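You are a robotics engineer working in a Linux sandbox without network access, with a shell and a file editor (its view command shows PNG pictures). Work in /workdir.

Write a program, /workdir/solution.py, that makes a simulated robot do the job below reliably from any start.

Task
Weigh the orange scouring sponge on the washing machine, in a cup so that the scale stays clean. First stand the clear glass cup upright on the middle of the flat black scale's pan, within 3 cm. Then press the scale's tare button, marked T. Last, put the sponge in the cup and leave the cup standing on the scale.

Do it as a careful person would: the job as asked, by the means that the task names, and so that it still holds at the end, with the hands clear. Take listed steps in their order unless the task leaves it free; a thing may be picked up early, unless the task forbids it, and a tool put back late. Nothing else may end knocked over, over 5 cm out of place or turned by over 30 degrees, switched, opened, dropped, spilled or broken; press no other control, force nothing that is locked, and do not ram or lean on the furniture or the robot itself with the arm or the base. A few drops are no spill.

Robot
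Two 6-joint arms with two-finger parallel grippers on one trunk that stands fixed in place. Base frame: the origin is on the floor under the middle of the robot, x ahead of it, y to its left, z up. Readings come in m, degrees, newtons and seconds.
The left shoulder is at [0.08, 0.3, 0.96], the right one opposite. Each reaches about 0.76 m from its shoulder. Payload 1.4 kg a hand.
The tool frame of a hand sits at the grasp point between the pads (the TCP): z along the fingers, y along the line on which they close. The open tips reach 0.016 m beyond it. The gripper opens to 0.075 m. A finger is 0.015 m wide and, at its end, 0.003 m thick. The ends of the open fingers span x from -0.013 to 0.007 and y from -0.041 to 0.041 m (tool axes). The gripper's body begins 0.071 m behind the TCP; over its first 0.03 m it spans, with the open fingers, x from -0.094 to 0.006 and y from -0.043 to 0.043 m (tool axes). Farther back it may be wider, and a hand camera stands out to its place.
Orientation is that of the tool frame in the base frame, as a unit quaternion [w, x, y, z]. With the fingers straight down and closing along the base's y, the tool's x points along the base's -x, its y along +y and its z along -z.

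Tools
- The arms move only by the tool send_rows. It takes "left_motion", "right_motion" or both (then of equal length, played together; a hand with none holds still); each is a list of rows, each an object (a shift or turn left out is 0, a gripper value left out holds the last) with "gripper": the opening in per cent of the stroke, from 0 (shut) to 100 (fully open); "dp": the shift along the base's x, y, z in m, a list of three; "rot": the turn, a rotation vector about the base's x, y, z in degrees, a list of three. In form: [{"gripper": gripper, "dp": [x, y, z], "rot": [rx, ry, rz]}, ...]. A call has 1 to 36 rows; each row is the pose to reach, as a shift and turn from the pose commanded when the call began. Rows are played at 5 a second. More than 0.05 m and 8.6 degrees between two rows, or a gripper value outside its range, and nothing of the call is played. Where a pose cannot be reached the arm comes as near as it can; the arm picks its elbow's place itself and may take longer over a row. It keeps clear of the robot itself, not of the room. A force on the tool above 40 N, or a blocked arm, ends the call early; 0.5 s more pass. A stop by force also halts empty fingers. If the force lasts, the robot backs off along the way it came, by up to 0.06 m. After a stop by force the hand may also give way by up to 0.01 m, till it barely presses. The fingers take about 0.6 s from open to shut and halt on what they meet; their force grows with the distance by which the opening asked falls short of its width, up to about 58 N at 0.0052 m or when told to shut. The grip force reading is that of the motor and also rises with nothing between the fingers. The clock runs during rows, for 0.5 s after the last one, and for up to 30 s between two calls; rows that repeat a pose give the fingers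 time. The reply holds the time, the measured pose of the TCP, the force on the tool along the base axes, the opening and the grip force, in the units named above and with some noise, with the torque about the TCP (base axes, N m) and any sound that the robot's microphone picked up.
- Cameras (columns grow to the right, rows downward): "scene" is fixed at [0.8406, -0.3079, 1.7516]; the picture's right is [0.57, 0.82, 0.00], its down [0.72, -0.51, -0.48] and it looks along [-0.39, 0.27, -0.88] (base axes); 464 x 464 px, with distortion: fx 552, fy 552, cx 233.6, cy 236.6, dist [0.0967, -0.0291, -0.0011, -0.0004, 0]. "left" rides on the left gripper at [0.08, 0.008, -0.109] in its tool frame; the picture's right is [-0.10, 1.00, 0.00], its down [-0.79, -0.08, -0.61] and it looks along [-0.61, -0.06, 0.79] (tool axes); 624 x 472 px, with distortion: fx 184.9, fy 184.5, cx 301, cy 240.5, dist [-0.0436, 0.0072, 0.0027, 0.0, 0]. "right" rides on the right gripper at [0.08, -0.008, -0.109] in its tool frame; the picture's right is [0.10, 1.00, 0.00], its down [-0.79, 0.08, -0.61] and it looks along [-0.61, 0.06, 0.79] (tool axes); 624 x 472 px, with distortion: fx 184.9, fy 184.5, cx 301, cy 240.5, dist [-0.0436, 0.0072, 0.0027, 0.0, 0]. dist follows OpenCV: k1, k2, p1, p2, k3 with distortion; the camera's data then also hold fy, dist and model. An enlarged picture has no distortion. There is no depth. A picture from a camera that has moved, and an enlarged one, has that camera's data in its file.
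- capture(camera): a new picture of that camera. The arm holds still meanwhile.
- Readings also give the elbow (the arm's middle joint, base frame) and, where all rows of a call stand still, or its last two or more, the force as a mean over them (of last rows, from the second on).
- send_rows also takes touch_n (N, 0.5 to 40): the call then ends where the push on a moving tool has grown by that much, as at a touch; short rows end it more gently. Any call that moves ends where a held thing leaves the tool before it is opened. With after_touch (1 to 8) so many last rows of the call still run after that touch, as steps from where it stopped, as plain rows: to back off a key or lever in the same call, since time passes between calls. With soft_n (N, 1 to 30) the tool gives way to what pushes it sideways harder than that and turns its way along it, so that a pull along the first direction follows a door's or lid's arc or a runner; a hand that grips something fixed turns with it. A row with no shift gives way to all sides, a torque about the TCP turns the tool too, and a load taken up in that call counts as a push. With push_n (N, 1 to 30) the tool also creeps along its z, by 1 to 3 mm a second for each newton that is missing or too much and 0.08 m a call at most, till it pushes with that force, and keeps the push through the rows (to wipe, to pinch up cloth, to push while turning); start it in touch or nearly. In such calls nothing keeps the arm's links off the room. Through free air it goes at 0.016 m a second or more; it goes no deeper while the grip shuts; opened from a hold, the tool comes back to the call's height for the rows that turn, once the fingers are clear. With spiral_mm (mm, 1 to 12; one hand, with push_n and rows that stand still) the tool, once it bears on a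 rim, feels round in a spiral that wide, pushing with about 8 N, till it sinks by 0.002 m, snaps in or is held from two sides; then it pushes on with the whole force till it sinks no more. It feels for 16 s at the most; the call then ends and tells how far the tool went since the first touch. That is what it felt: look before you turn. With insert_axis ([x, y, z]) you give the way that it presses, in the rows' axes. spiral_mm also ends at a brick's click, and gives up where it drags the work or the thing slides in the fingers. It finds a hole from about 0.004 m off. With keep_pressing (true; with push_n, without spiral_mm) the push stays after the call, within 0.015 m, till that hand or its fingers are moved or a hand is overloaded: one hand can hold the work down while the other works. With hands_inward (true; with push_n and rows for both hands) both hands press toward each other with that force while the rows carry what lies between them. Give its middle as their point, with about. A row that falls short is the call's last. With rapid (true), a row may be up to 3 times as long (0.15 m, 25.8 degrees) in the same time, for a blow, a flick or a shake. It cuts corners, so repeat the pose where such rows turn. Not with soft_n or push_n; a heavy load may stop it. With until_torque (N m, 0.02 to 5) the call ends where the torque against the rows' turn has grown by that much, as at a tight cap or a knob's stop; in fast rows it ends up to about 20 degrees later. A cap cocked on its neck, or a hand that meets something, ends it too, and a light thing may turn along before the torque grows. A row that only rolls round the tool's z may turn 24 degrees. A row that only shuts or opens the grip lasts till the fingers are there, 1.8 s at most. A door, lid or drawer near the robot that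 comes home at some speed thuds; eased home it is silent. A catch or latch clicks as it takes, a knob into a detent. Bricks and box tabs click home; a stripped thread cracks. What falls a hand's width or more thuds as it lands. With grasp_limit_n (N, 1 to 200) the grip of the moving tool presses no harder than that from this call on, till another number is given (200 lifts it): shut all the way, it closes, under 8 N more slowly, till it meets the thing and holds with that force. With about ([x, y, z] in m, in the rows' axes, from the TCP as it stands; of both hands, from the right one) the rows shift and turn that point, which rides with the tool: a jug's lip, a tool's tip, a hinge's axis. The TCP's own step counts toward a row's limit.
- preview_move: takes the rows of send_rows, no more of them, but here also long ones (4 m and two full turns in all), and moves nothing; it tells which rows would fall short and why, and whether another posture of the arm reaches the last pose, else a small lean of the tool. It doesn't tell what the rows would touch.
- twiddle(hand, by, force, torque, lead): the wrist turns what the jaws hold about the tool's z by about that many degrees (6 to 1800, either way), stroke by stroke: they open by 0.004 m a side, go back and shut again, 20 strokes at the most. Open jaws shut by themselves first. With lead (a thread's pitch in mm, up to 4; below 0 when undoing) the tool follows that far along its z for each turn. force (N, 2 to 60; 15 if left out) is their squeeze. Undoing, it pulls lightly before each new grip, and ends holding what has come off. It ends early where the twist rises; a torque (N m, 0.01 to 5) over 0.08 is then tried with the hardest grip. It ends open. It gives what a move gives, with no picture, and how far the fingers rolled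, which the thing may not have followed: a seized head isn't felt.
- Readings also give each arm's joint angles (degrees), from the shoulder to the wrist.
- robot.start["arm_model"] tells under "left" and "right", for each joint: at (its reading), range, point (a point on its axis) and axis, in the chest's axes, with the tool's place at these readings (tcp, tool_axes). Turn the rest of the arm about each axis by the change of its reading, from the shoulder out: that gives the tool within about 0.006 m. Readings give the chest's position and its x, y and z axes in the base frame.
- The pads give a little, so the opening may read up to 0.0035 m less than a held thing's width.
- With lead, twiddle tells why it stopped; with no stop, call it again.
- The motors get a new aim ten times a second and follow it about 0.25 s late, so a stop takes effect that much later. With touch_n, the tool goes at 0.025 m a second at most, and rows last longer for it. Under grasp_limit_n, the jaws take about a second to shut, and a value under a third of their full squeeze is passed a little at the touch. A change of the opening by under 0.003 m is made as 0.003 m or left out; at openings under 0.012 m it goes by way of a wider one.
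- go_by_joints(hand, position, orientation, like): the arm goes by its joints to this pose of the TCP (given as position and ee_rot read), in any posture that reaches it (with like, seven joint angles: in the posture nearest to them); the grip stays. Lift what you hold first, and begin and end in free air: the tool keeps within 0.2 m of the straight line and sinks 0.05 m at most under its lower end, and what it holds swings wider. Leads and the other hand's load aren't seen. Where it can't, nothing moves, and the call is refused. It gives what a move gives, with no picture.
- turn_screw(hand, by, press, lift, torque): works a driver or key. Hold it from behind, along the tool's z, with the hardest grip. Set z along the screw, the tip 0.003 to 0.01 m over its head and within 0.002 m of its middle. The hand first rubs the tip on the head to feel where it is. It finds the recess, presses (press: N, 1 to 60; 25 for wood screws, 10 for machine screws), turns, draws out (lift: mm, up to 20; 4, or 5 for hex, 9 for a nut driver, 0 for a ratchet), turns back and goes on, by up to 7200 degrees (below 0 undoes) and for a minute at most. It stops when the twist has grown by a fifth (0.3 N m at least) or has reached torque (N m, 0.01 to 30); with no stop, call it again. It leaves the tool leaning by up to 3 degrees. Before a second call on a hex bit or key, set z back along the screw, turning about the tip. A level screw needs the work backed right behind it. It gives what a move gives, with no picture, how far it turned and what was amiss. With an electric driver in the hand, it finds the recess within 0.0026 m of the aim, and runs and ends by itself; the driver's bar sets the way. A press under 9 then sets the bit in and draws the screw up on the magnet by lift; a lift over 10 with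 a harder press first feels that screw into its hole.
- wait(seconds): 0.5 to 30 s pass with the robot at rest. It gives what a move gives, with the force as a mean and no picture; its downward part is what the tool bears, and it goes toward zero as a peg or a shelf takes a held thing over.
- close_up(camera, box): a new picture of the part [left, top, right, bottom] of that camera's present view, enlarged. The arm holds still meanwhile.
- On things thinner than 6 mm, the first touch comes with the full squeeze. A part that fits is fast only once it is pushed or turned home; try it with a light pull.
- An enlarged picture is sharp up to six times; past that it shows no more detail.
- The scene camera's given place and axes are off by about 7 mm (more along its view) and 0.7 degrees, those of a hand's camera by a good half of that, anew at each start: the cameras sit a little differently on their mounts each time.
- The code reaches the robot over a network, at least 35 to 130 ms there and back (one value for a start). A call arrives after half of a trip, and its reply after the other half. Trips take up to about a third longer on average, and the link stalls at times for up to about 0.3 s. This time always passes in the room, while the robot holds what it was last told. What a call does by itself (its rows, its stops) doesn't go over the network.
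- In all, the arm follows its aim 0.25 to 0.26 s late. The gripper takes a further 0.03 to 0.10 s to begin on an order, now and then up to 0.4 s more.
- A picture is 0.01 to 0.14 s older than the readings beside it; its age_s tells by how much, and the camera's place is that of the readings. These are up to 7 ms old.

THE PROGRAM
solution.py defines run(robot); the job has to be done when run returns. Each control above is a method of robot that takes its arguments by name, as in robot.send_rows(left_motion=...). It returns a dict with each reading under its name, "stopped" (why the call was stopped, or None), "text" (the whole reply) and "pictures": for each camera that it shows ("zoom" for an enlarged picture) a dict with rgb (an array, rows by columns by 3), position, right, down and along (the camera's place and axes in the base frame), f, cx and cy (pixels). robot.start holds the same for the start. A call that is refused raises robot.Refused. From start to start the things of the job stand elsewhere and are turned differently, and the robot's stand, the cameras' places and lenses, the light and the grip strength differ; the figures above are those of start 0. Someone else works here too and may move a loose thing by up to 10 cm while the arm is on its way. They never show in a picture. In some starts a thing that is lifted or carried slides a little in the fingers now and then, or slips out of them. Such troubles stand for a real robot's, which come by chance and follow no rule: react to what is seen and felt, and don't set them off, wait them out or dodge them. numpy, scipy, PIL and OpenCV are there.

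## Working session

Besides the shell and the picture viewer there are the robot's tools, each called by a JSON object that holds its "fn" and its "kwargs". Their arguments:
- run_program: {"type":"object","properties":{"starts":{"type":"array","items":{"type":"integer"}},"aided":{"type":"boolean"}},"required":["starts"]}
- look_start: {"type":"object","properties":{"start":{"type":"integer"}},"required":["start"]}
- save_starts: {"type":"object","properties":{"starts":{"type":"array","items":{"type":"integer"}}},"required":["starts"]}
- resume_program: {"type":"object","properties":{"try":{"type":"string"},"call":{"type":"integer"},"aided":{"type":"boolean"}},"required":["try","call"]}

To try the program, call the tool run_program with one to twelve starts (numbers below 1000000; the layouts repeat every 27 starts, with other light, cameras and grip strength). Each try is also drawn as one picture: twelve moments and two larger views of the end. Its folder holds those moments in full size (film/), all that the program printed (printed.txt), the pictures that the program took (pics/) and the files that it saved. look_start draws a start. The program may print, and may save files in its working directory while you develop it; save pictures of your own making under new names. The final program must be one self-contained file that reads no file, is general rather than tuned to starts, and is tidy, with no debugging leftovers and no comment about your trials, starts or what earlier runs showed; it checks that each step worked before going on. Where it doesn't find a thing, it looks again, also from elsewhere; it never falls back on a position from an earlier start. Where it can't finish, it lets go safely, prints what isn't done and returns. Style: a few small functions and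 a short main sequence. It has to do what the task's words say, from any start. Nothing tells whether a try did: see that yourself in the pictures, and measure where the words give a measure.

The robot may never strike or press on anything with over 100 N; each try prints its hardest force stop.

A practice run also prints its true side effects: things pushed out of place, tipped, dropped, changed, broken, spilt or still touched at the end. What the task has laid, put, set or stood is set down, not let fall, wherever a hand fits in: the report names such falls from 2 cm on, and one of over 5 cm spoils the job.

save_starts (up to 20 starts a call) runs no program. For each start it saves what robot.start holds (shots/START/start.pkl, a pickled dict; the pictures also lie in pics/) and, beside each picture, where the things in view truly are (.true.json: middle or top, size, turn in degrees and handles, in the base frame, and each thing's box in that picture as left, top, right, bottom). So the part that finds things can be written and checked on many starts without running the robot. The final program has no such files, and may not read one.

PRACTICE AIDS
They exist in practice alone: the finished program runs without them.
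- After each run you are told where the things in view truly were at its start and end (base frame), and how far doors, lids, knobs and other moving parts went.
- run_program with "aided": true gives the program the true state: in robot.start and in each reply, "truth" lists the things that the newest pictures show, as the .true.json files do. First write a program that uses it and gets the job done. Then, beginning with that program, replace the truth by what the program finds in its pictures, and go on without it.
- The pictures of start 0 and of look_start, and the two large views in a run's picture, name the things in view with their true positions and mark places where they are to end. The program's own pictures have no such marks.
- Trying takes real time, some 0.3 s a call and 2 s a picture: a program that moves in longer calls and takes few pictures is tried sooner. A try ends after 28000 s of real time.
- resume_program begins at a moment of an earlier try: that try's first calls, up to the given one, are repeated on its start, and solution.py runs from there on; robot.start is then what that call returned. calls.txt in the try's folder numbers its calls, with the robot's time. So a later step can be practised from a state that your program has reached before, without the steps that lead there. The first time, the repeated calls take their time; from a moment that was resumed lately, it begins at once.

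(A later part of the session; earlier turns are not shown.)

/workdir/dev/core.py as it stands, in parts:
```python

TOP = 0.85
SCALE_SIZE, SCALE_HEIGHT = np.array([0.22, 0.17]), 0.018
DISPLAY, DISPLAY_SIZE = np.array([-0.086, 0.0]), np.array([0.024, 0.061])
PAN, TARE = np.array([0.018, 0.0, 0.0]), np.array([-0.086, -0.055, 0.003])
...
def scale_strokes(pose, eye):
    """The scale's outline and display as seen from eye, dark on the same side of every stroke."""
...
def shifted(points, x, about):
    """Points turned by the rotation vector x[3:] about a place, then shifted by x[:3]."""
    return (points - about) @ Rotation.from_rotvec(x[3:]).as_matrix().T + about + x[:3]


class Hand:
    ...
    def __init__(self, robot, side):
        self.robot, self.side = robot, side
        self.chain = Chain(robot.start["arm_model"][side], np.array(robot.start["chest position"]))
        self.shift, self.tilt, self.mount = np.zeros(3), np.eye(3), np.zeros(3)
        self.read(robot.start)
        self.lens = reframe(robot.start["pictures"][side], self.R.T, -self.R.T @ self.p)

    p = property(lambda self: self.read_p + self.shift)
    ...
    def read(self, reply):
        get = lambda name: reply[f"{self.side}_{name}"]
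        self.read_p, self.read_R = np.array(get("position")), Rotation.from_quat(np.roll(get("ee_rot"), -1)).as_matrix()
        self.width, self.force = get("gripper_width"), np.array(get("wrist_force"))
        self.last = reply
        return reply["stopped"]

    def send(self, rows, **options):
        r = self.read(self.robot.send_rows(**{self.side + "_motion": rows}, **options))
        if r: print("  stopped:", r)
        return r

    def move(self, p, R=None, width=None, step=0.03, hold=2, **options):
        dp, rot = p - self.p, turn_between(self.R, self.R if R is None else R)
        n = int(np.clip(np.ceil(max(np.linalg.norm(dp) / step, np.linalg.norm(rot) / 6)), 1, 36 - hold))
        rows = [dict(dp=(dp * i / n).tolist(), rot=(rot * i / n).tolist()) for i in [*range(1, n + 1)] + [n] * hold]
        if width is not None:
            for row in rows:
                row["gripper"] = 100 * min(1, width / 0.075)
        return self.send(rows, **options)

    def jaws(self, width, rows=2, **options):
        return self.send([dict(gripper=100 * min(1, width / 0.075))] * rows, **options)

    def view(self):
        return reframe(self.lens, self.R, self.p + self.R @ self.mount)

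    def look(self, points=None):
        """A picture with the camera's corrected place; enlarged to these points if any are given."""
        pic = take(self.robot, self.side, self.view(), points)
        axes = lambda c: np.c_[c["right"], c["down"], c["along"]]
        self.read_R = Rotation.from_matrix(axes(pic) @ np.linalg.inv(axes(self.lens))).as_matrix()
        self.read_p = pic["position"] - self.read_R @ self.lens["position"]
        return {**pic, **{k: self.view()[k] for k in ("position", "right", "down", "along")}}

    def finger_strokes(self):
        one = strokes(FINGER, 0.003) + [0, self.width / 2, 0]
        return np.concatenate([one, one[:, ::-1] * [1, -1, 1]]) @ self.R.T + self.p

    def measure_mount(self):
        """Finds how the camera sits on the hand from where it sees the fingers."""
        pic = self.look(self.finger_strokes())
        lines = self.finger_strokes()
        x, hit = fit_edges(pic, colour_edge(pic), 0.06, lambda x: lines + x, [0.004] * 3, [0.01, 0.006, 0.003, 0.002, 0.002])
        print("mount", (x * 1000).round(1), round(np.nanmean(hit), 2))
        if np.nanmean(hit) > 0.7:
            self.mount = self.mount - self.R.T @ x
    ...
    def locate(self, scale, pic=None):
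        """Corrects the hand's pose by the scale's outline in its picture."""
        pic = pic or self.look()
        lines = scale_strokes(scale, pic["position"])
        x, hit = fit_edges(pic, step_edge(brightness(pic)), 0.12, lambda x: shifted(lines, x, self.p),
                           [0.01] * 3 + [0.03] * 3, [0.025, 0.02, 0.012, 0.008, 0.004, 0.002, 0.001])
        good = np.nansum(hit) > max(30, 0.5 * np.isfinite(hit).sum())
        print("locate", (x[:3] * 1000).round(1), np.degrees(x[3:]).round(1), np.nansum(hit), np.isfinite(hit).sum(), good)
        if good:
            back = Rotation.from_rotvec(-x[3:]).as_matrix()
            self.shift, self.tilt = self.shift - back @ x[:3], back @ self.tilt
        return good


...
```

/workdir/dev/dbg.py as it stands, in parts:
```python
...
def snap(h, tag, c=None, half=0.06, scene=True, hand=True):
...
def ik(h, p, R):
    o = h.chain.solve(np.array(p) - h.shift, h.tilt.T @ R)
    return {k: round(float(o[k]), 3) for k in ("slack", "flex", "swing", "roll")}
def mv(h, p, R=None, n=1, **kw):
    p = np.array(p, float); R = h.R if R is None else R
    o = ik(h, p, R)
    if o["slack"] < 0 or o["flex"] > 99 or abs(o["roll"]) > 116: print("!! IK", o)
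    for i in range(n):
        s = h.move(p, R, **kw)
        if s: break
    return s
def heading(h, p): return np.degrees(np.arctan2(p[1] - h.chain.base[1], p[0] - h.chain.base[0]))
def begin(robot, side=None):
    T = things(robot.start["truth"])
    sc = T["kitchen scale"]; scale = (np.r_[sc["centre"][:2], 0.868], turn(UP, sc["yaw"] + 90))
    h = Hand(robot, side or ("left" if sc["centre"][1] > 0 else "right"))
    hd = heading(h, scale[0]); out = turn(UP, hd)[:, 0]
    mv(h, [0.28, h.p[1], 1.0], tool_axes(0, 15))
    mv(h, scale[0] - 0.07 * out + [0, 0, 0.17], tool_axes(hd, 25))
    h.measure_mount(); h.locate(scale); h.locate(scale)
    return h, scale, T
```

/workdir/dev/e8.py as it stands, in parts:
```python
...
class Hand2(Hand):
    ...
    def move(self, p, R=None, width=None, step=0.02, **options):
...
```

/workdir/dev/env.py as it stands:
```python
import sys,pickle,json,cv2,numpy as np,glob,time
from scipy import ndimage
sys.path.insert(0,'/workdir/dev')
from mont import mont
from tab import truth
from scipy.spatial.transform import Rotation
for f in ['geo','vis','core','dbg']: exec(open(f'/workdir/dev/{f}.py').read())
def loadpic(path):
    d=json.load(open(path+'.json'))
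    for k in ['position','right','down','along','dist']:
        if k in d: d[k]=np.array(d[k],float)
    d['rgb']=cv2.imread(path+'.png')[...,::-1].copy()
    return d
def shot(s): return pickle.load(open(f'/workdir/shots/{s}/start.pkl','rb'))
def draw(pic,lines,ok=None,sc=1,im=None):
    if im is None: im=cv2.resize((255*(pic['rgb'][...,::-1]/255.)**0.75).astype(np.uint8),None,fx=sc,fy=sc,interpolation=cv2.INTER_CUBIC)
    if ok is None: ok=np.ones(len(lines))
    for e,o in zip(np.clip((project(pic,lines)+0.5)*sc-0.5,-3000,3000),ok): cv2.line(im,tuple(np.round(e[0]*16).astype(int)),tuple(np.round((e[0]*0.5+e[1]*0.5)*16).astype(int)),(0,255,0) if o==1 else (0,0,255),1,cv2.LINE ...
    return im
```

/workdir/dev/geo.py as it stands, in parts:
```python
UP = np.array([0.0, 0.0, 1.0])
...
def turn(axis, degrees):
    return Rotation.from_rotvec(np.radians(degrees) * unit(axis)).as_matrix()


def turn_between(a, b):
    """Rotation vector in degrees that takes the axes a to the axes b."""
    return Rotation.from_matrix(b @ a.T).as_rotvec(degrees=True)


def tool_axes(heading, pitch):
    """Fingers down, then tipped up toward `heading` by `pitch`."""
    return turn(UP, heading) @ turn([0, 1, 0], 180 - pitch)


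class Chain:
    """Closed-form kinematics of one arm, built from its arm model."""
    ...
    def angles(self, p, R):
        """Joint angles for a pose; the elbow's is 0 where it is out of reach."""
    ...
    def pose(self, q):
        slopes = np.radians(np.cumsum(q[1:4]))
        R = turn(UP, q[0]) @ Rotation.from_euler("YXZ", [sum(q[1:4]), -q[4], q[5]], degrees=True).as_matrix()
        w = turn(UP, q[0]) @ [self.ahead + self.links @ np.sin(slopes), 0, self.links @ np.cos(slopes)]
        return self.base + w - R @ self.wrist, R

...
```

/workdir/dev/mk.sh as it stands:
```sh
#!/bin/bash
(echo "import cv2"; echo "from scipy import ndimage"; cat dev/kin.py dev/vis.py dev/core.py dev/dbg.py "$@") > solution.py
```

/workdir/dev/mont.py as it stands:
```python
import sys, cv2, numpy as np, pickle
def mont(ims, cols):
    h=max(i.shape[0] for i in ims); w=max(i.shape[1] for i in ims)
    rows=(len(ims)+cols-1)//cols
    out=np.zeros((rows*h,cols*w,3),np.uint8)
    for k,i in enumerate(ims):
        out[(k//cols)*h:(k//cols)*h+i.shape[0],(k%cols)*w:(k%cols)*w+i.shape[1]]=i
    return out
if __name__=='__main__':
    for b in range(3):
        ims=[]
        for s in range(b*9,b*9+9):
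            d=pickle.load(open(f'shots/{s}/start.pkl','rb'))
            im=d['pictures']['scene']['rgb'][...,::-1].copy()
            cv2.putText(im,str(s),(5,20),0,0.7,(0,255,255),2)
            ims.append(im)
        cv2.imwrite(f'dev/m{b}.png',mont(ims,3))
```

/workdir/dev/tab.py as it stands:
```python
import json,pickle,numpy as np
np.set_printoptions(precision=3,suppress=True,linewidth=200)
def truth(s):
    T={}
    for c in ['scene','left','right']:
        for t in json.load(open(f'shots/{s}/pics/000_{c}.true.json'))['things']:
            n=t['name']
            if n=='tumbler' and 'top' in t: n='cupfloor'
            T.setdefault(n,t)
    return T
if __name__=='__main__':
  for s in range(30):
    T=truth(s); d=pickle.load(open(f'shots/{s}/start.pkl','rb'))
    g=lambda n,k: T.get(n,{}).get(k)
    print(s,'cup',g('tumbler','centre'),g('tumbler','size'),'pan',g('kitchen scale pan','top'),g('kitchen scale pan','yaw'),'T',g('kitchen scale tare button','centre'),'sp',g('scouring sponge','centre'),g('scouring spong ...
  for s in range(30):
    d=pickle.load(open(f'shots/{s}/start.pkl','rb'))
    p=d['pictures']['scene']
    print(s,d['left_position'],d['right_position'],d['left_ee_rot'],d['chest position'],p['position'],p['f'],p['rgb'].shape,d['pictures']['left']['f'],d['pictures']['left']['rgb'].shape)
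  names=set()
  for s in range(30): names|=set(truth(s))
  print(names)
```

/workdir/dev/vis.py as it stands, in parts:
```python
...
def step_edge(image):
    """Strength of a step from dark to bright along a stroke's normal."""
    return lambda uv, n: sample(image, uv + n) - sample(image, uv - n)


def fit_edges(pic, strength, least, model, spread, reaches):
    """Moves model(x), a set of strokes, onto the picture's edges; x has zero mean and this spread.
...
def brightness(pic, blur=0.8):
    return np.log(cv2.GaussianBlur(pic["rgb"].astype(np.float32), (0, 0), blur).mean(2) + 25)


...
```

{"fn": "run_program", "kwargs": {"starts": [18,3], "aided": true}}

```text
start 18: the program ran to its end; ended at 133 s after 99 calls; force stops 0; side effects: none; picture: runs/012_start18/film.png
truly, at the start (base frame, m): tumbler middle [0.793, -0.047, 0.896], turned -177.0 degrees; kitchen scale pan top [0.6, -0.147, 0.868], turned -135.0 degrees; kitchen scale tare button middle [0.487, -0.112, 0.869], slid to -0.0 (shut 0.0, open 0.002); scouring sponge middle [0.5, -0.255, 0.884]; tumbler top [0.793, -0.047, 0.862], turned -177.0 degrees; washing machine start button middle [0.288, -0.211, 0.776], slid to -0.0 (shut 0.0, open 0.004); hand soap bottle middle [0.461, -0.359, 0.922], turned -135.0 degrees; soap basket middle [0.5, -0.257, 0.88], turned -123.0 degrees; hand soap pump middle [0.448, -0.372, 1.025], slid to -0.0 (shut 0.0, open 0.013); washing powder box middle [0.527, -0.416, 0.956], turned -135.0 degrees; kitchen scale middle [0.587, -0.134, 0.859], turned -135.0 degrees; washing machine programme dial middle [0.463, -0.031, 0.768], turned to 0.0 degrees (shut 0.0, open 300.0); rag box middle [0.693, -0.46, 0.951], turned -135.0 degrees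; detergent drawer middle [0.644, 0.068, 0.767], slid to -0.0 (shut 0.0, open 0.13)
truly, at the end (base frame, m): tumbler middle [0.793, -0.047, 0.896], turned -177.0 degrees; kitchen scale pan top [0.6, -0.147, 0.868], turned -135.0 degrees; kitchen scale tare button middle [0.487, -0.112, 0.869], slid to -0.0 (shut 0.0, open 0.002); scouring sponge middle [0.5, -0.255, 0.884]; tumbler top [0.793, -0.047, 0.862], turned -177.0 degrees; soap basket middle [0.5, -0.257, 0.88], turned -123.0 degrees; kitchen scale middle [0.587, -0.134, 0.859], turned -135.0 degrees; hand soap pump middle [0.448, -0.372, 1.025], slid to -0.0 (shut 0.0, open 0.013); hand soap bottle middle [0.461, -0.359, 0.922], turned -135.0 degrees; washing machine programme dial middle [0.463, -0.031, 0.768], turned to 0.0 degrees (shut 0.0, open 300.0); washing powder box middle [0.527, -0.416, 0.956], turned -135.0 degrees; washing machine start button middle [0.288, -0.211, 0.776], slid to -0.0 (shut 0.0, open 0.004); detergent drawer middle [0.644, 0.068, 0.767], slid to -0.0 (shut 0.0, open 0.13); rag box middle [0.693, -0.46, 0.951], turned -135.0 degrees; large basin middle [0.682, -0.451, 1.213], turned -135.0 degrees
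truly, parts that move: kitchen scale tare button slides from 0 (shut) to 2 (open) mm: -0 at the start, -0 to -0 on the way, -0 at the end; washing machine start button slides from 0 (shut) to 4 (open) mm: -0 at the start, -0 to -0 on the way, -0 at the end; hand soap pump slides from 0 (shut) to 13 (open) mm: -0 at the start, -0 to -0 on the way, -0 at the end; washing machine programme dial turns from 0 (shut) to 300 (open) degrees: 0 at the start, 0 to 0 on the way, 0 at the end; detergent drawer slides from 0 (shut) to 130 (open) mm: -0 at the start, -0 to -0 on the way, -0 at the end
mount [ 5.   6.5 -0.5] 0.99
rms err [array([0.99, 0.55, 2.01]), array([0.08, 0.28, 0.35, 0.3 , 0.15, 0.13]), array([0.93, 0.66, 1.64]), array([0.08, 0.16, 0.26, 0.26, 0.1 , 0.1 ]), array([0.74, 0.62, 0.89]), array([0.08, 0.13, 0.19, 0.17, 0.08, 0.08])]

start 3: the program ran to its end; ended at 134 s after 99 calls; force stops 0; side effects: none; picture: runs/012_start3/film.png
truly, at the start (base frame, m): tumbler middle [0.59, 0.507, 0.896], turned 142.0 degrees; kitchen scale pan top [0.528, 0.32, 0.868], turned -90.0 degrees; kitchen scale tare button middle [0.424, 0.265, 0.869], slid to -0.0 (shut 0.0, open 0.002); scouring sponge middle [0.534, 0.173, 0.884]; tumbler top [0.59, 0.507, 0.862], turned 142.0 degrees; washing machine programme dial middle [0.349, 0.305, 0.768], turned to 0.0 degrees (shut 0.0, open 300.0); kitchen scale middle [0.51, 0.32, 0.859], turned -90.0 degrees; detergent drawer middle [0.407, 0.503, 0.767], slid to -0.0 (shut 0.0, open 0.13); soap basket middle [0.535, 0.172, 0.88], turned -78.0 degrees; washing machine start button middle [0.353, 0.055, 0.776], slid to -0.0 (shut 0.0, open 0.004); hand soap bottle middle [0.58, 0.072, 0.922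], turned -90.0 degrees; hand soap pump middle [0.58, 0.054, 1.025], slid to -0.0 (shut 0.0, open 0.013); washing powder box middle [0.667, 0.078, 0.956], turned -90.0 degrees; washing machine door middle [0.346, 0.304, 0.455], turned to -0.0 degrees (shut 0.0, open 92.0)
truly, at the end (base frame, m): tumbler middle [0.59, 0.507, 0.896], turned 142.0 degrees; kitchen scale pan top [0.528, 0.32, 0.868], turned -90.0 degrees; kitchen scale tare button middle [0.424, 0.265, 0.869], slid to -0.0 (shut 0.0, open 0.002); scouring sponge middle [0.534, 0.173, 0.884]; tumbler top [0.59, 0.507, 0.862], turned 142.0 degrees; kitchen scale middle [0.51, 0.32, 0.859], turned -90.0 degrees; soap basket middle [0.535, 0.172, 0.88], turned -78.0 degrees; washing machine programme dial middle [0.349, 0.305, 0.768], turned to 0.0 degrees (shut 0.0, open 300.0); hand soap bottle middle [0.58, 0.072, 0.922], turned -90.0 degrees; hand soap pump middle [0.58, 0.054, 1.025], slid to -0.0 (shut 0.0, open 0.013); detergent drawer middle [0.407, 0.503, 0.767], slid to -0.0 (shut 0.0, open 0.13); washing powder box middle [0.667, 0.078, 0.956], turned -90.0 degrees; washing machine start button middle [0.353, 0.055, 0.776], slid to -0.0 (shut 0.0, open 0.004); rag box middle [0.815, 0.165, 0.951], turned -90.0 degrees; large basin middle [0.801, 0.164, 1.213], turned -90.0 degrees
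truly, parts that move: kitchen scale tare button slides from 0 (shut) to 2 (open) mm: -0 at the start, -0 to -0 on the way, -0 at the end; washing machine programme dial turns from 0 (shut) to 300 (open) degrees: 0 at the start, 0 to 0 on the way, 0 at the end; detergent drawer slides from 0 (shut) to 130 (open) mm: -0 at the start, -0 to -0 on the way, -0 at the end; washing machine start button slides from 0 (shut) to 4 (open) mm: -0 at the start, -0 to -0 on the way, -0 at the end; hand soap pump slides from 0 (shut) to 13 (open) mm: -0 at the start, -0 to -0 on the way, -0 at the end; washing machine door turns from 0 (shut) to 92 (open) degrees: -0 at the start, -0 to -0 on the way, -0 at the end
mount [ 2.8  0.4 -1.5] 0.88
rms err [array([1.35, 0.51, 1.96]), array([0.13, 0.37, 0.37, 0.3 , 0.21, 0.16]), array([0.77, 0.41, 2.19]), array([0.11, 0.38, 0.31, 0.24, 0.2 , 0.16]), array([0.58, 0.52, 1.5 ]), array([0.09, 0.21, 0.23, 0.17, 0.17, 0.11])]
```

```bash
cd /workdir
sed -i "s/for f in \['kin','vis','core','dbg'\]/from scipy.spatial.transform import Rotation\nfor f in ['geo','vis','core','dbg']/" dev/env.py
cat > dev/cal.py <<'E'
exec(open('dev/env.py').read())
from scipy.optimize import least_squares
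for run in sys.argv[1:]:
    L=pickle.load(open(f'runs/{run}/log.pkl','rb')); ch=Chain(L['model'],np.array([0,0,.96])); obs=[]
    for d in L['data']:
        pic=d['pic']; lines=scale_strokes(L['scale'],pic['position'])
        x,hit=fit_edges(pic,step_edge(brightness(pic)),0.12,lambda x:shifted(lines,x,d['p']),[0.01]*3+[0.03]*3,[0.025,0.02,0.012,0.008,0.004,0.002,0.001])
        if np.nansum(hit)<90: continue
        back=Rotation.from_rotvec(-x[3:]).as_matrix()
        obs.append(dict(q=ch.angles(d['p'],d['R']),p=d['p'],R=d['R'],tp=d['p']-back@x[:3],tR=back@d['R'],dq=d['dq']))
    print(run,len(obs))
    D=np.array([ch.angles(o['tp'],o['tR'])-o['q'] for o in obs]); print(' dq mean',D.mean(0).round(2),'sd',D.std(0).round(2))
    def grav(q):
        s=np.sin(np.radians(np.cumsum(q[1:4]))); return s
    def models(name,x,o):
        if name=='world': return o['p']+x[:3]*1e-3, Rotation.from_rotvec(x[3:6],degrees=True).as_matrix()@o['R']
        if name=='rigid':
            r=Rotation.from_rotvec(x[3:6],degrees=True).as_matrix(); return r@(o['p']-L['scale'][0])+L['scale'][0]+x[:3]*1e-3, r@o['R']
        q=o['q']+x[:6]
        if 'g' in name[5:]:
            s=grav(o['q']); q=q+np.array([0,x[6]*(s[0]+.6*s[1]+.2*s[2]),x[7]*(s[1]+.35*s[2]),x[8]*s[2],0,0])
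        if 'b' in name[5:]: q=q+x[9:15]*np.sign(o['dq'])
        p,R=ch.pose(q)
        if 's' in name[5:]: p=p+x[15:18]*1e-3
        if 't' in name[5:]: p=p+R@x[18:21]*1e-3; R=R@Rotation.from_rotvec(x[21:24],degrees=True).as_matrix()
        return p,R
    for name in ['world','rigid','joint','jointg','jointb','jointt','jointgb','jointgt','jointgbt']:
        def res(x): return np.concatenate([np.r_[(p-o['tp'])*1e3,2*turn_between(R,o['tR'])] for o in obs for p,R in [models(name,x,o)]]+[x*0.05])
        s=least_squares(res,np.zeros(24)); r=s.fun[:-24].reshape(-1,6)
        print(' ',name.ljust(9),'mm',r[:,:3].std(0).round(1),'deg',(r[:,3:].std(0)/2).round(2),s.x[abs(s.x)>1e-6].round(1))
E
python3 dev/cal.py 012_start18 012_start3
```

```text
012_start18 24
 dq mean [ 1.07 -4.04  4.56 -3.95 -1.69  1.78] sd [0.35 0.47 1.18 0.84 0.35 0.24]
  world     mm [1.4 1.6 1.6] deg [0.42 0.32 0.1 ] [-5.7  3.2 10.5  0.9 -3.4 -1.3]
  rigid     mm [1.8 1.5 2.3] deg [0.42 0.32 0.1 ] [ 1.9  3.4 15.7  0.9 -3.1 -1.2]
  joint     mm [1.  2.1 2.5] deg [0.18 0.1  0.08] [ 1.  -3.5  3.7 -3.2 -1.7  1.8]
  jointg    mm [1.1 2.1 0.7] deg [0.27 0.3  0.08] [ 1.  -5.8  5.2 -3.3 -1.5  1.7  1.9 -1.  -0.4]
  jointb    mm [1.1 1.8 1.9] deg [0.28 0.19 0.12] [ 1.  -3.6  3.8 -3.3 -1.7  1.8  0.1  0.2  0.   0.1 -0.   0.2]
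  jointt    mm [0.7 1.2 2.1] deg [0.24 0.13 0.08] [ 1.  -1.8  1.4 -2.1 -1.7  1.2  3.8  0.8 -4.4 -0.1 -0.9  0.6]
  jointgb   mm [1.2 1.8 0.6] deg [0.33 0.29 0.12] [ 1.  -5.5  5.5 -3.2 -1.6  1.7  1.7 -1.2 -0.5  0.1  0.1 -0.  -0.  -0.1  0.1]
  jointgt   mm [0.7 1.2 0.7] deg [0.21 0.18 0.08] [ 0.8 -3.7  7.6 -3.6 -1.   1.   1.4 -4.9  2.2  4.7  0.6 -3.3  0.5 -0.6  0.6]
  jointgbt  mm [0.7 1.1 0.6] deg [0.22 0.18 0.08] [ 0.8 -3.4  7.8 -3.5 -1.   1.   1.2 -5.2  1.9 -0.   0.   0.  -0.1  0.1  0.   5.   0.5 -3.4  0.5 -0.6  0.6]
012_start3 24
 dq mean [ 0.46 -0.24 -0.28  0.94 -0.42 -2.11] sd [0.2  0.23 0.33 0.2  0.21 0.05]
  world     mm [0.6 0.7 0.8] deg [0.39 0.4  0.29] [-2.8 -0.1  1.6 -1.5  0.3  1.9]
  rigid     mm [1.2 1.4 1.2] deg [0.39 0.4  0.29] [-2.9 -1.2  1.6 -1.4  0.2  1.7]
  joint     mm [0.6 0.8 0.5] deg [0.16 0.12 0.09] [ 0.4 -0.3 -0.2  0.9 -0.3 -2.1]
  jointg    mm [0.5 0.8 0.3] deg [0.16 0.12 0.09] [ 0.4 -0.5 -2.4  1.  -0.3 -2.1  0.3  1.8 -0.1]
  jointb    mm [0.5 0.8 0.4] deg [0.19 0.11 0.07] [ 0.4 -0.3 -0.2  0.9 -0.4 -2.1 -0.   0.1  0.1 -0.  -0.1 -0. ]
  jointt    mm [0.5 0.5 0.4] deg [0.15 0.08 0.09] [ 0.1  0.1 -0.3  0.6  0.1 -1.1  0.3  0.3 -2.5  0.3 -0.1 -1.3]
  jointgb   mm [0.4 0.8 0.2] deg [0.19 0.11 0.07] [ 0.4 -0.4 -2.1  1.  -0.4 -2.1  0.2  1.6 -0.  -0.   0.1  0.   0.  -0.1 -0. ]
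  jointgt   mm [0.5 0.5 0.3] deg [0.15 0.07 0.09] [ 0.1 -0.  -1.8  0.8  0.  -1.1  0.1  1.2 -0.1  0.7  0.3 -1.9  0.2 -0.  -1.3]
  jointgbt  mm [0.5 0.5 0.2] deg [0.16 0.07 0.07] [ 0.1  0.2 -1.4  0.7 -0.  -1.1 -0.   0.9 -0.2 -0.   0.1  0.   0.  -0.  -0.1  0.9  0.3 -2.2  0.2 -0.  -1.3]
```

```bash
cd /workdir
python3 - <<'E'
s=open('dev/core.py').read()
a=s.index("    def send(self"); b=s.index("    def view(self)")
s=s[:a]+'''    def send(self, rows, **options):
        stopped = self.read(self.robot.send_rows(**{self.side + "_motion": rows}, **options))
        if stopped:
            self.aim = self.read_p, self.read_R
            print("  stopped:", stopped[:110])
        return stopped

    def angles(self, p, R):
        return self.chain.angles(p - self.shift, self.tilt.T @ R)

    def margin(self, p, R):
        return self.chain.margin(p - self.shift, self.tilt.T @ R)

    def move(self, p, R=None, step=0.025):
        """One straight move. Each joint is led by its friction's lag, and let go at the end."""
        rot = turn_between(self.R, self.R if R is None else R)
        n = int(np.clip(np.ceil(max(np.linalg.norm(p - self.p) / step, np.linalg.norm(rot) / 4)), 1, 32))
        path = np.array([self.angles(self.p + t * (p - self.p), Rotation.from_rotvec(t * rot, True).as_matrix() @ self.R)
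                         for t in np.linspace(0, 1, n + 1)])
        lead = JOINT_LAG * np.tanh(np.diff(path, axis=0) * min(n, 4) / 0.25)
        (p0, R0), rows = self.aim, []
        for q in [path[0] + 0.8 * lead[0], *(path[1:] + lead), path[-1] + lead[-1], path[-1]]:
            self.aim = self.chain.pose(np.clip(q + self.sag, self.chain.low + 2, self.chain.high - 2))
            rows.append(dict(dp=(self.aim[0] - p0).tolist(), rot=turn_between(R0, self.aim[1]).tolist()))
        return self.send(rows)

    def settle(self, p, R=None, step=0.025, within=0.0015):
        """Moves through free air until the hand is there, learning how far a load makes it sag."""
        R = self.R if R is None else R
        for _ in range(4):
            self.move(p, R, step)
            if np.linalg.norm(p - self.p) < within:
                break
            self.sag = np.clip(self.sag + 0.4 * (self.angles(p, R) - self.angles(self.p, self.R)), -2.5, 2.5)

    def jaws(self, width, rows=2, **options):
        return self.send([dict(gripper=100 * min(1, width / 0.075))] * rows, **options)

'''+s[b:]
s=s.replace("        self.read(robot.start)\n","        self.read(robot.start)\n        self.aim, self.sag = (self.p, self.R), np.zeros(6)\n")
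s=s.replace("TOP = 0.85\n","TOP = 0.85\nJOINT_LAG = np.array([0.27, 1.0, 0.8, 0.65, 0.45, 0.35])\n")
s=s.replace("good = np.nansum(hit) > max(30, 0.5 * np.isfinite(hit).sum())","good = np.nansum(hit) > 0.42 * len(hit)")
open('dev/core.py','w').write(s)
s=open('dev/dbg.py').read()
a=s.index("def ik("); b=s.index("def heading")
s=s[:a]+'''def mv(h, p, R=None, n=1, width=None, **kw):
    p = np.array(p, float); R = h.R if R is None else R
    if h.margin(p, R) < 3: print("!! IK", h.angles(p, R).round())
    if width is not None and abs(width - h.width) > 0.002: h.jaws(width, 3)
    return h.move(p, R, **kw) if n == 1 else h.settle(p, R, **kw)
'''+s[b:]
s=s.replace("h.measure_mount(); h.locate(scale); h.locate(scale)","h.measure_mount(); h.locate(scale)")
open('dev/dbg.py','w').write(s)
open('dev/mk.sh','w').write('''#!/bin/bash
(echo "import cv2, numpy as np"; echo "from scipy import ndimage"; echo "from scipy.spatial.transform import Rotation"; cat dev/geo.py dev/vis.py dev/core.py dev/dbg.py "$@") > solution.py
''')
E
cat > dev/e6.py <<'E'
SHOW = "c"
def run(robot):
    h, scale, T = begin(robot)
    cup = np.array(T["tumbler"]["centre"])
    for k in range(4):
        hd = heading(h, cup); A = turn(UP, hd)
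        r = np.linalg.norm((cup - h.chain.base)[:2])
        if r < 0.705: break
        for pitch in range(60, 77):
            R = tool_axes(hd, pitch)
            g = np.r_[cup[:2], max(0.927, 0.871 + 0.015 - (R @ [0.088, 0, -0.12])[2])] - 0.0265 * A[:, 0]
            if h.margin(g, R) > 8: break
        print("r", round(r, 3), "pitch", pitch, "g", g, h.angles(g, R).round())
        pre = g - 0.015 * A[:, 0]
        if k == 0:
            mv(h, pre - 0.12 * A[:, 0] + [0, 0, 0.08], tool_axes(hd, 45)); h.locate(scale)
            mv(h, pre - 0.02 * A[:, 0] + [0, 0, 0.03], R, width=0.075)
        mv(h, pre, R, n=2)
        mv(h, g, R, n=2, step=0.005); snap(h, "at", cup, 0.08)
        h.jaws(0.069, 3, grasp_limit_n=3); w = h.width; h.jaws(0.069, 2, grasp_limit_n=10); snap(h, "shut %.4f" % w, cup, 0.08)
        g = h.p
        for j in (1, 2):
            mv(h, g - 0.02 * j * A[:, 0] + [0, 0, 0.001], R, step=0.004); snap(h, "drag", cup, 0.08)
        h.jaws(0.075, 3); T = snap(h, "open", cup, 0.08)
        cup = np.array(T["tumbler"]["centre"])
    mv(h, h.p - 0.03 * A[:, 0] + [0, 0, 0.03]); print("end r", r)
E
bash dev/mk.sh dev/e6.py
```

```text
(no output)
```

{"fn": "run_program", "kwargs": {"starts": [18,17], "aided": true}}

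```text
start 18: the program ran to its end; ended at 67 s after 63 calls; force stops 0; side effects: tumbler tipped; picture: runs/013_start18/film.png
truly, at the start (base frame, m): tumbler middle [0.793, -0.047, 0.896], turned -177.0 degrees; kitchen scale pan top [0.6, -0.147, 0.868], turned -135.0 degrees; kitchen scale tare button middle [0.487, -0.112, 0.869], slid to -0.0 (shut 0.0, open 0.002); scouring sponge middle [0.5, -0.255, 0.884]; tumbler top [0.793, -0.047, 0.862], turned -177.0 degrees; washing machine start button middle [0.288, -0.211, 0.776], slid to -0.0 (shut 0.0, open 0.004); hand soap bottle middle [0.461, -0.359, 0.922], turned -135.0 degrees; soap basket middle [0.5, -0.257, 0.88], turned -123.0 degrees; hand soap pump middle [0.448, -0.372, 1.025], slid to -0.0 (shut 0.0, open 0.013); washing powder box middle [0.527, -0.416, 0.956], turned -135.0 degrees; kitchen scale middle [0.587, -0.134, 0.859], turned -135.0 degrees; washing machine programme dial middle [0.463, -0.031, 0.768], turned to 0.0 degrees (shut 0.0, open 300.0); rag box middle [0.693, -0.46, 0.951], turned -135.0 degrees; detergent drawer middle [0.644, 0.068, 0.767], slid to -0.0 (shut 0.0, open 0.13)
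truly, at the end (base frame, m): tumbler middle [0.791, -0.223, 0.888], turned 136.0 degrees; kitchen scale pan top [0.6, -0.147, 0.868], turned -135.0 degrees; kitchen scale tare button middle [0.487, -0.112, 0.869], slid to -0.0 (shut 0.0, open 0.002); scouring sponge middle [0.5, -0.255, 0.884]; tumbler top [0.812, -0.196, 0.886], turned 136.0 degrees; kitchen scale middle [0.587, -0.134, 0.859], turned -135.0 degrees; soap basket middle [0.5, -0.257, 0.88], turned -123.0 degrees; detergent drawer middle [0.644, 0.068, 0.767], slid to -0.0 (shut 0.0, open 0.13); washing machine programme dial middle [0.463, -0.031, 0.768], turned to 0.0 degrees (shut 0.0, open 300.0); hand soap bottle middle [0.461, -0.359, 0.922], turned -135.0 degrees; washing powder box middle [0.527, -0.416, 0.956], turned -135.0 degrees; rag box middle [0.693, -0.46, 0.951], turned -135.0 degrees; hand soap pump middle [0.448, -0.372, 1.025], slid to -0.0 (shut 0.0, open 0.013); washing machine start button middle [0.288, -0.211, 0.776], slid to -0.0 (shut 0.0, open 0.004); large basin middle [0.682, -0.451, 1.213], turned -135.0 degrees
truly, parts that move: kitchen scale tare button slides from 0 (shut) to 2 (open) mm: -0 at the start, -0 to -0 on the way, -0 at the end; washing machine start button slides from 0 (shut) to 4 (open) mm: -0 at the start, -0 to -0 on the way, -0 at the end; hand soap pump slides from 0 (shut) to 13 (open) mm: -0 at the start, -0 to -0 on the way, -0 at the end; washing machine programme dial turns from 0 (shut) to 300 (open) degrees: 0 at the start, 0 to 0 on the way, 0 at the end; detergent drawer slides from 0 (shut) to 130 (open) mm: -0 at the start, -0 to -0 on the way, -0 at the end
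mount [ 5.2  6.6 -0.7] 0.93
locate [ 0.2 -3.7 -6.8] [-0.5  3.3  1.3] 126.0 162 True
r 0.775 pitch 76 g [ 0.768  -0.0557  0.9424] [18. 80.  0. 27.  2. -0.]
!! IK [18. 60.  0. 78.  2. -1.]
locate [-4.1 -0.   1.6] [-0.7 -0.5 -0.4] 86.0 93 True
at p 768,-56,942 w 75 g 0.1 F [-5. -2. -1.] cup 772,-96,896 0
shut 0.0692 p 767,-56,938 w 69 g 0.1 F [5. 1. 0.] cup 772,-96,896 0
drag p 747,-63,939 w 69 g 0.0 F [-1. -0. -0.] cup 770,-97,896 0
drag p 729,-70,942 w 69 g 0.1 F [-0.  0. -1.] cup 764,-98,896 0
open p 729,-70,942 w 75 g 0.0 F [-4. -1. -1.] cup 765,-99,896 0
r 0.733 pitch 62 g [ 0.7395 -0.1063  0.927 ] [16. 71. 11. 39.  1. -1.]
at p 751,-105,946 w 75 g 0.0 F [8. 3. 5.] cup 786,-117,897 2
shut 0.0689 p 750,-105,945 w 69 g 0.0 F [-1. -1.  3.] cup 785,-115,896 1
drag p 735,-112,943 w 69 g 0.4 F [9. 2. 4.] cup 775,-121,902 13
drag p 700,-122,901 w 69 g 0.1 F [ 0.  0. -1.] cup 744,-157,897 71
open p 701,-121,904 w 75 g 0.1 F [-3. -1. -1.] cup 744,-157,897 71
end r 0.6986129472032421

start 17: the program ran to its end; ended at 64 s after 62 calls; force stops 0; side effects: none; picture: runs/013_start17/film.png
truly, at the start (base frame, m): tumbler middle [0.759, 0.02, 0.896], turned -12.0 degrees; kitchen scale pan top [0.6, -0.147, 0.868], turned -135.0 degrees; kitchen scale tare button middle [0.487, -0.112, 0.869], slid to -0.0 (shut 0.0, open 0.002); scouring sponge middle [0.5, -0.255, 0.884]; tumbler top [0.759, 0.02, 0.862], turned -12.0 degrees; hand soap bottle middle [0.461, -0.359, 0.922], turned -135.0 degrees; soap basket middle [0.5, -0.257, 0.88], turned -123.0 degrees; hand soap pump middle [0.448, -0.372, 1.025], slid to -0.0 (shut 0.0, open 0.013); washing powder box middle [0.527, -0.416, 0.956], turned -135.0 degrees; kitchen scale middle [0.587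, -0.134, 0.859], turned -135.0 degrees; washing machine programme dial middle [0.463, -0.031, 0.768], turned to 0.0 degrees (shut 0.0, open 300.0); rag box middle [0.693, -0.46, 0.951], turned -135.0 degrees; detergent drawer middle [0.644, 0.068, 0.767], slid to -0.0 (shut 0.0, open 0.13)
truly, at the end (base frame, m): tumbler middle [0.691, -0.013, 0.896], turned -14.0 degrees; kitchen scale pan top [0.599, -0.147, 0.868], turned -135.0 degrees; kitchen scale tare button middle [0.487, -0.113, 0.869], slid to -0.0 (shut 0.0, open 0.002); scouring sponge middle [0.5, -0.255, 0.884]; tumbler top [0.691, -0.013, 0.862], turned -14.0 degrees; kitchen scale middle [0.587, -0.135, 0.859], turned -135.0 degrees; detergent drawer middle [0.644, 0.068, 0.767], slid to -0.0 (shut 0.0, open 0.13); washing machine programme dial middle [0.463, -0.031, 0.768], turned to 0.0 degrees (shut 0.0, open 300.0); soap basket middle [0.5, -0.257, 0.88], turned -123.0 degrees; hand soap bottle middle [0.461, -0.359, 0.922], turned -135.0 degrees; hand soap pump middle [0.448, -0.372, 1.025], slid to -0.0 (shut 0.0, open 0.013); washing powder box middle [0.527, -0.416, 0.956], turned -135.0 degrees; rag box middle [0.693, -0.46, 0.951], turned -135.0 degrees
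truly, parts that move: kitchen scale tare button slides from 0 (shut) to 2 (open) mm: -0 at the start, -0 to -0 on the way, -0 at the end; hand soap pump slides from 0 (shut) to 13 (open) mm: -0 at the start, -0 to -0 on the way, -0 at the end; washing machine programme dial turns from 0 (shut) to 300 (open) degrees: 0 at the start, 0 to 0 on the way, 0 at the end; detergent drawer slides from 0 (shut) to 130 (open) mm: -0 at the start, -0 to -0 on the way, -0 at the end
mount [-6.1  1.9 -0.5] 0.99
locate [2.6 0.4 0.7] [-0.6 -1.2  2.5] 143.0 162 True
r 0.769 pitch 73 g [0.7349 0.009  0.9351] [24. 74. 13. 19.  3. -2.]
locate [-1.1  0.7  8.3] [ 0.2 -1.4 -0.5] 54.0 54 False
at p 735,10,936 w 75 g 0.0 F [8. 3. 0.] cup 761,21,896 0
shut 0.0739 p 734,10,936 w 74 g 6.5 F [-7. -2.  0.] cup 761,21,896 0
drag p 715,0,935 w 74 g 10.5 F [-12.  -5.  -0.] cup 741,12,896 0
drag p 697,-8,935 w 73 g 9.4 F [-4. -1.  1.] cup 724,4,896 0
open p 697,-8,935 w 75 g 0.1 F [-2. -1. -0.] cup 724,4,896 0
r 0.73 pitch 60 g [ 0.6999 -0.007   0.927 ] [24. 70. 13. 36.  2. -2.]
at p 699,-7,927 w 75 g 0.1 F [-10.  -5.  -1.] cup 727,3,896 0
shut 0.0723 p 700,-7,928 w 72 g 8.9 F [-2. -2.  0.] cup 728,3,896 0
drag p 681,-16,928 w 72 g 8.5 F [9. 4. 1.] cup 709,-5,896 0
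drag p 663,-24,927 w 72 g 8.5 F [ 4.  2. -1.] cup 691,-13,896 0
open p 663,-24,927 w 75 g 0.0 F [-1. -0. -1.] cup 691,-13,896 0
end r 0.6931613160008282
```

```bash
cd /workdir
cat runs/013_start18/calls.txt | head -24; ls runs/013_start18/film
```

```text
1 2.2 s send_rows
2 5.8 s send_rows
3 5.8 s close_up
4 5.9 s capture
5 8.3 s send_rows
6 8.4 s capture
7 11.4 s send_rows
8 13.0 s send_rows
9 14.4 s send_rows
10 15.8 s send_rows
11 17.3 s send_rows
12 19.3 s send_rows
13 20.9 s send_rows
14 22.2 s send_rows
15 22.3 s close_up
16 22.3 s close_up
17 23.4 s wait
18 24.8 s send_rows
19 25.7 s send_rows
20 25.8 s close_up
21 25.8 s close_up
22 26.9 s wait
23 29.3 s send_rows
24 29.3 s close_up
00_0s.png
01_6s.png
02_11s.png
03_17s.png
04_22s.png
05_29s.png
06_41s.png
07_47s.png
08_52s.png
09_58s.png
10_64s.png
11_67s.png
```

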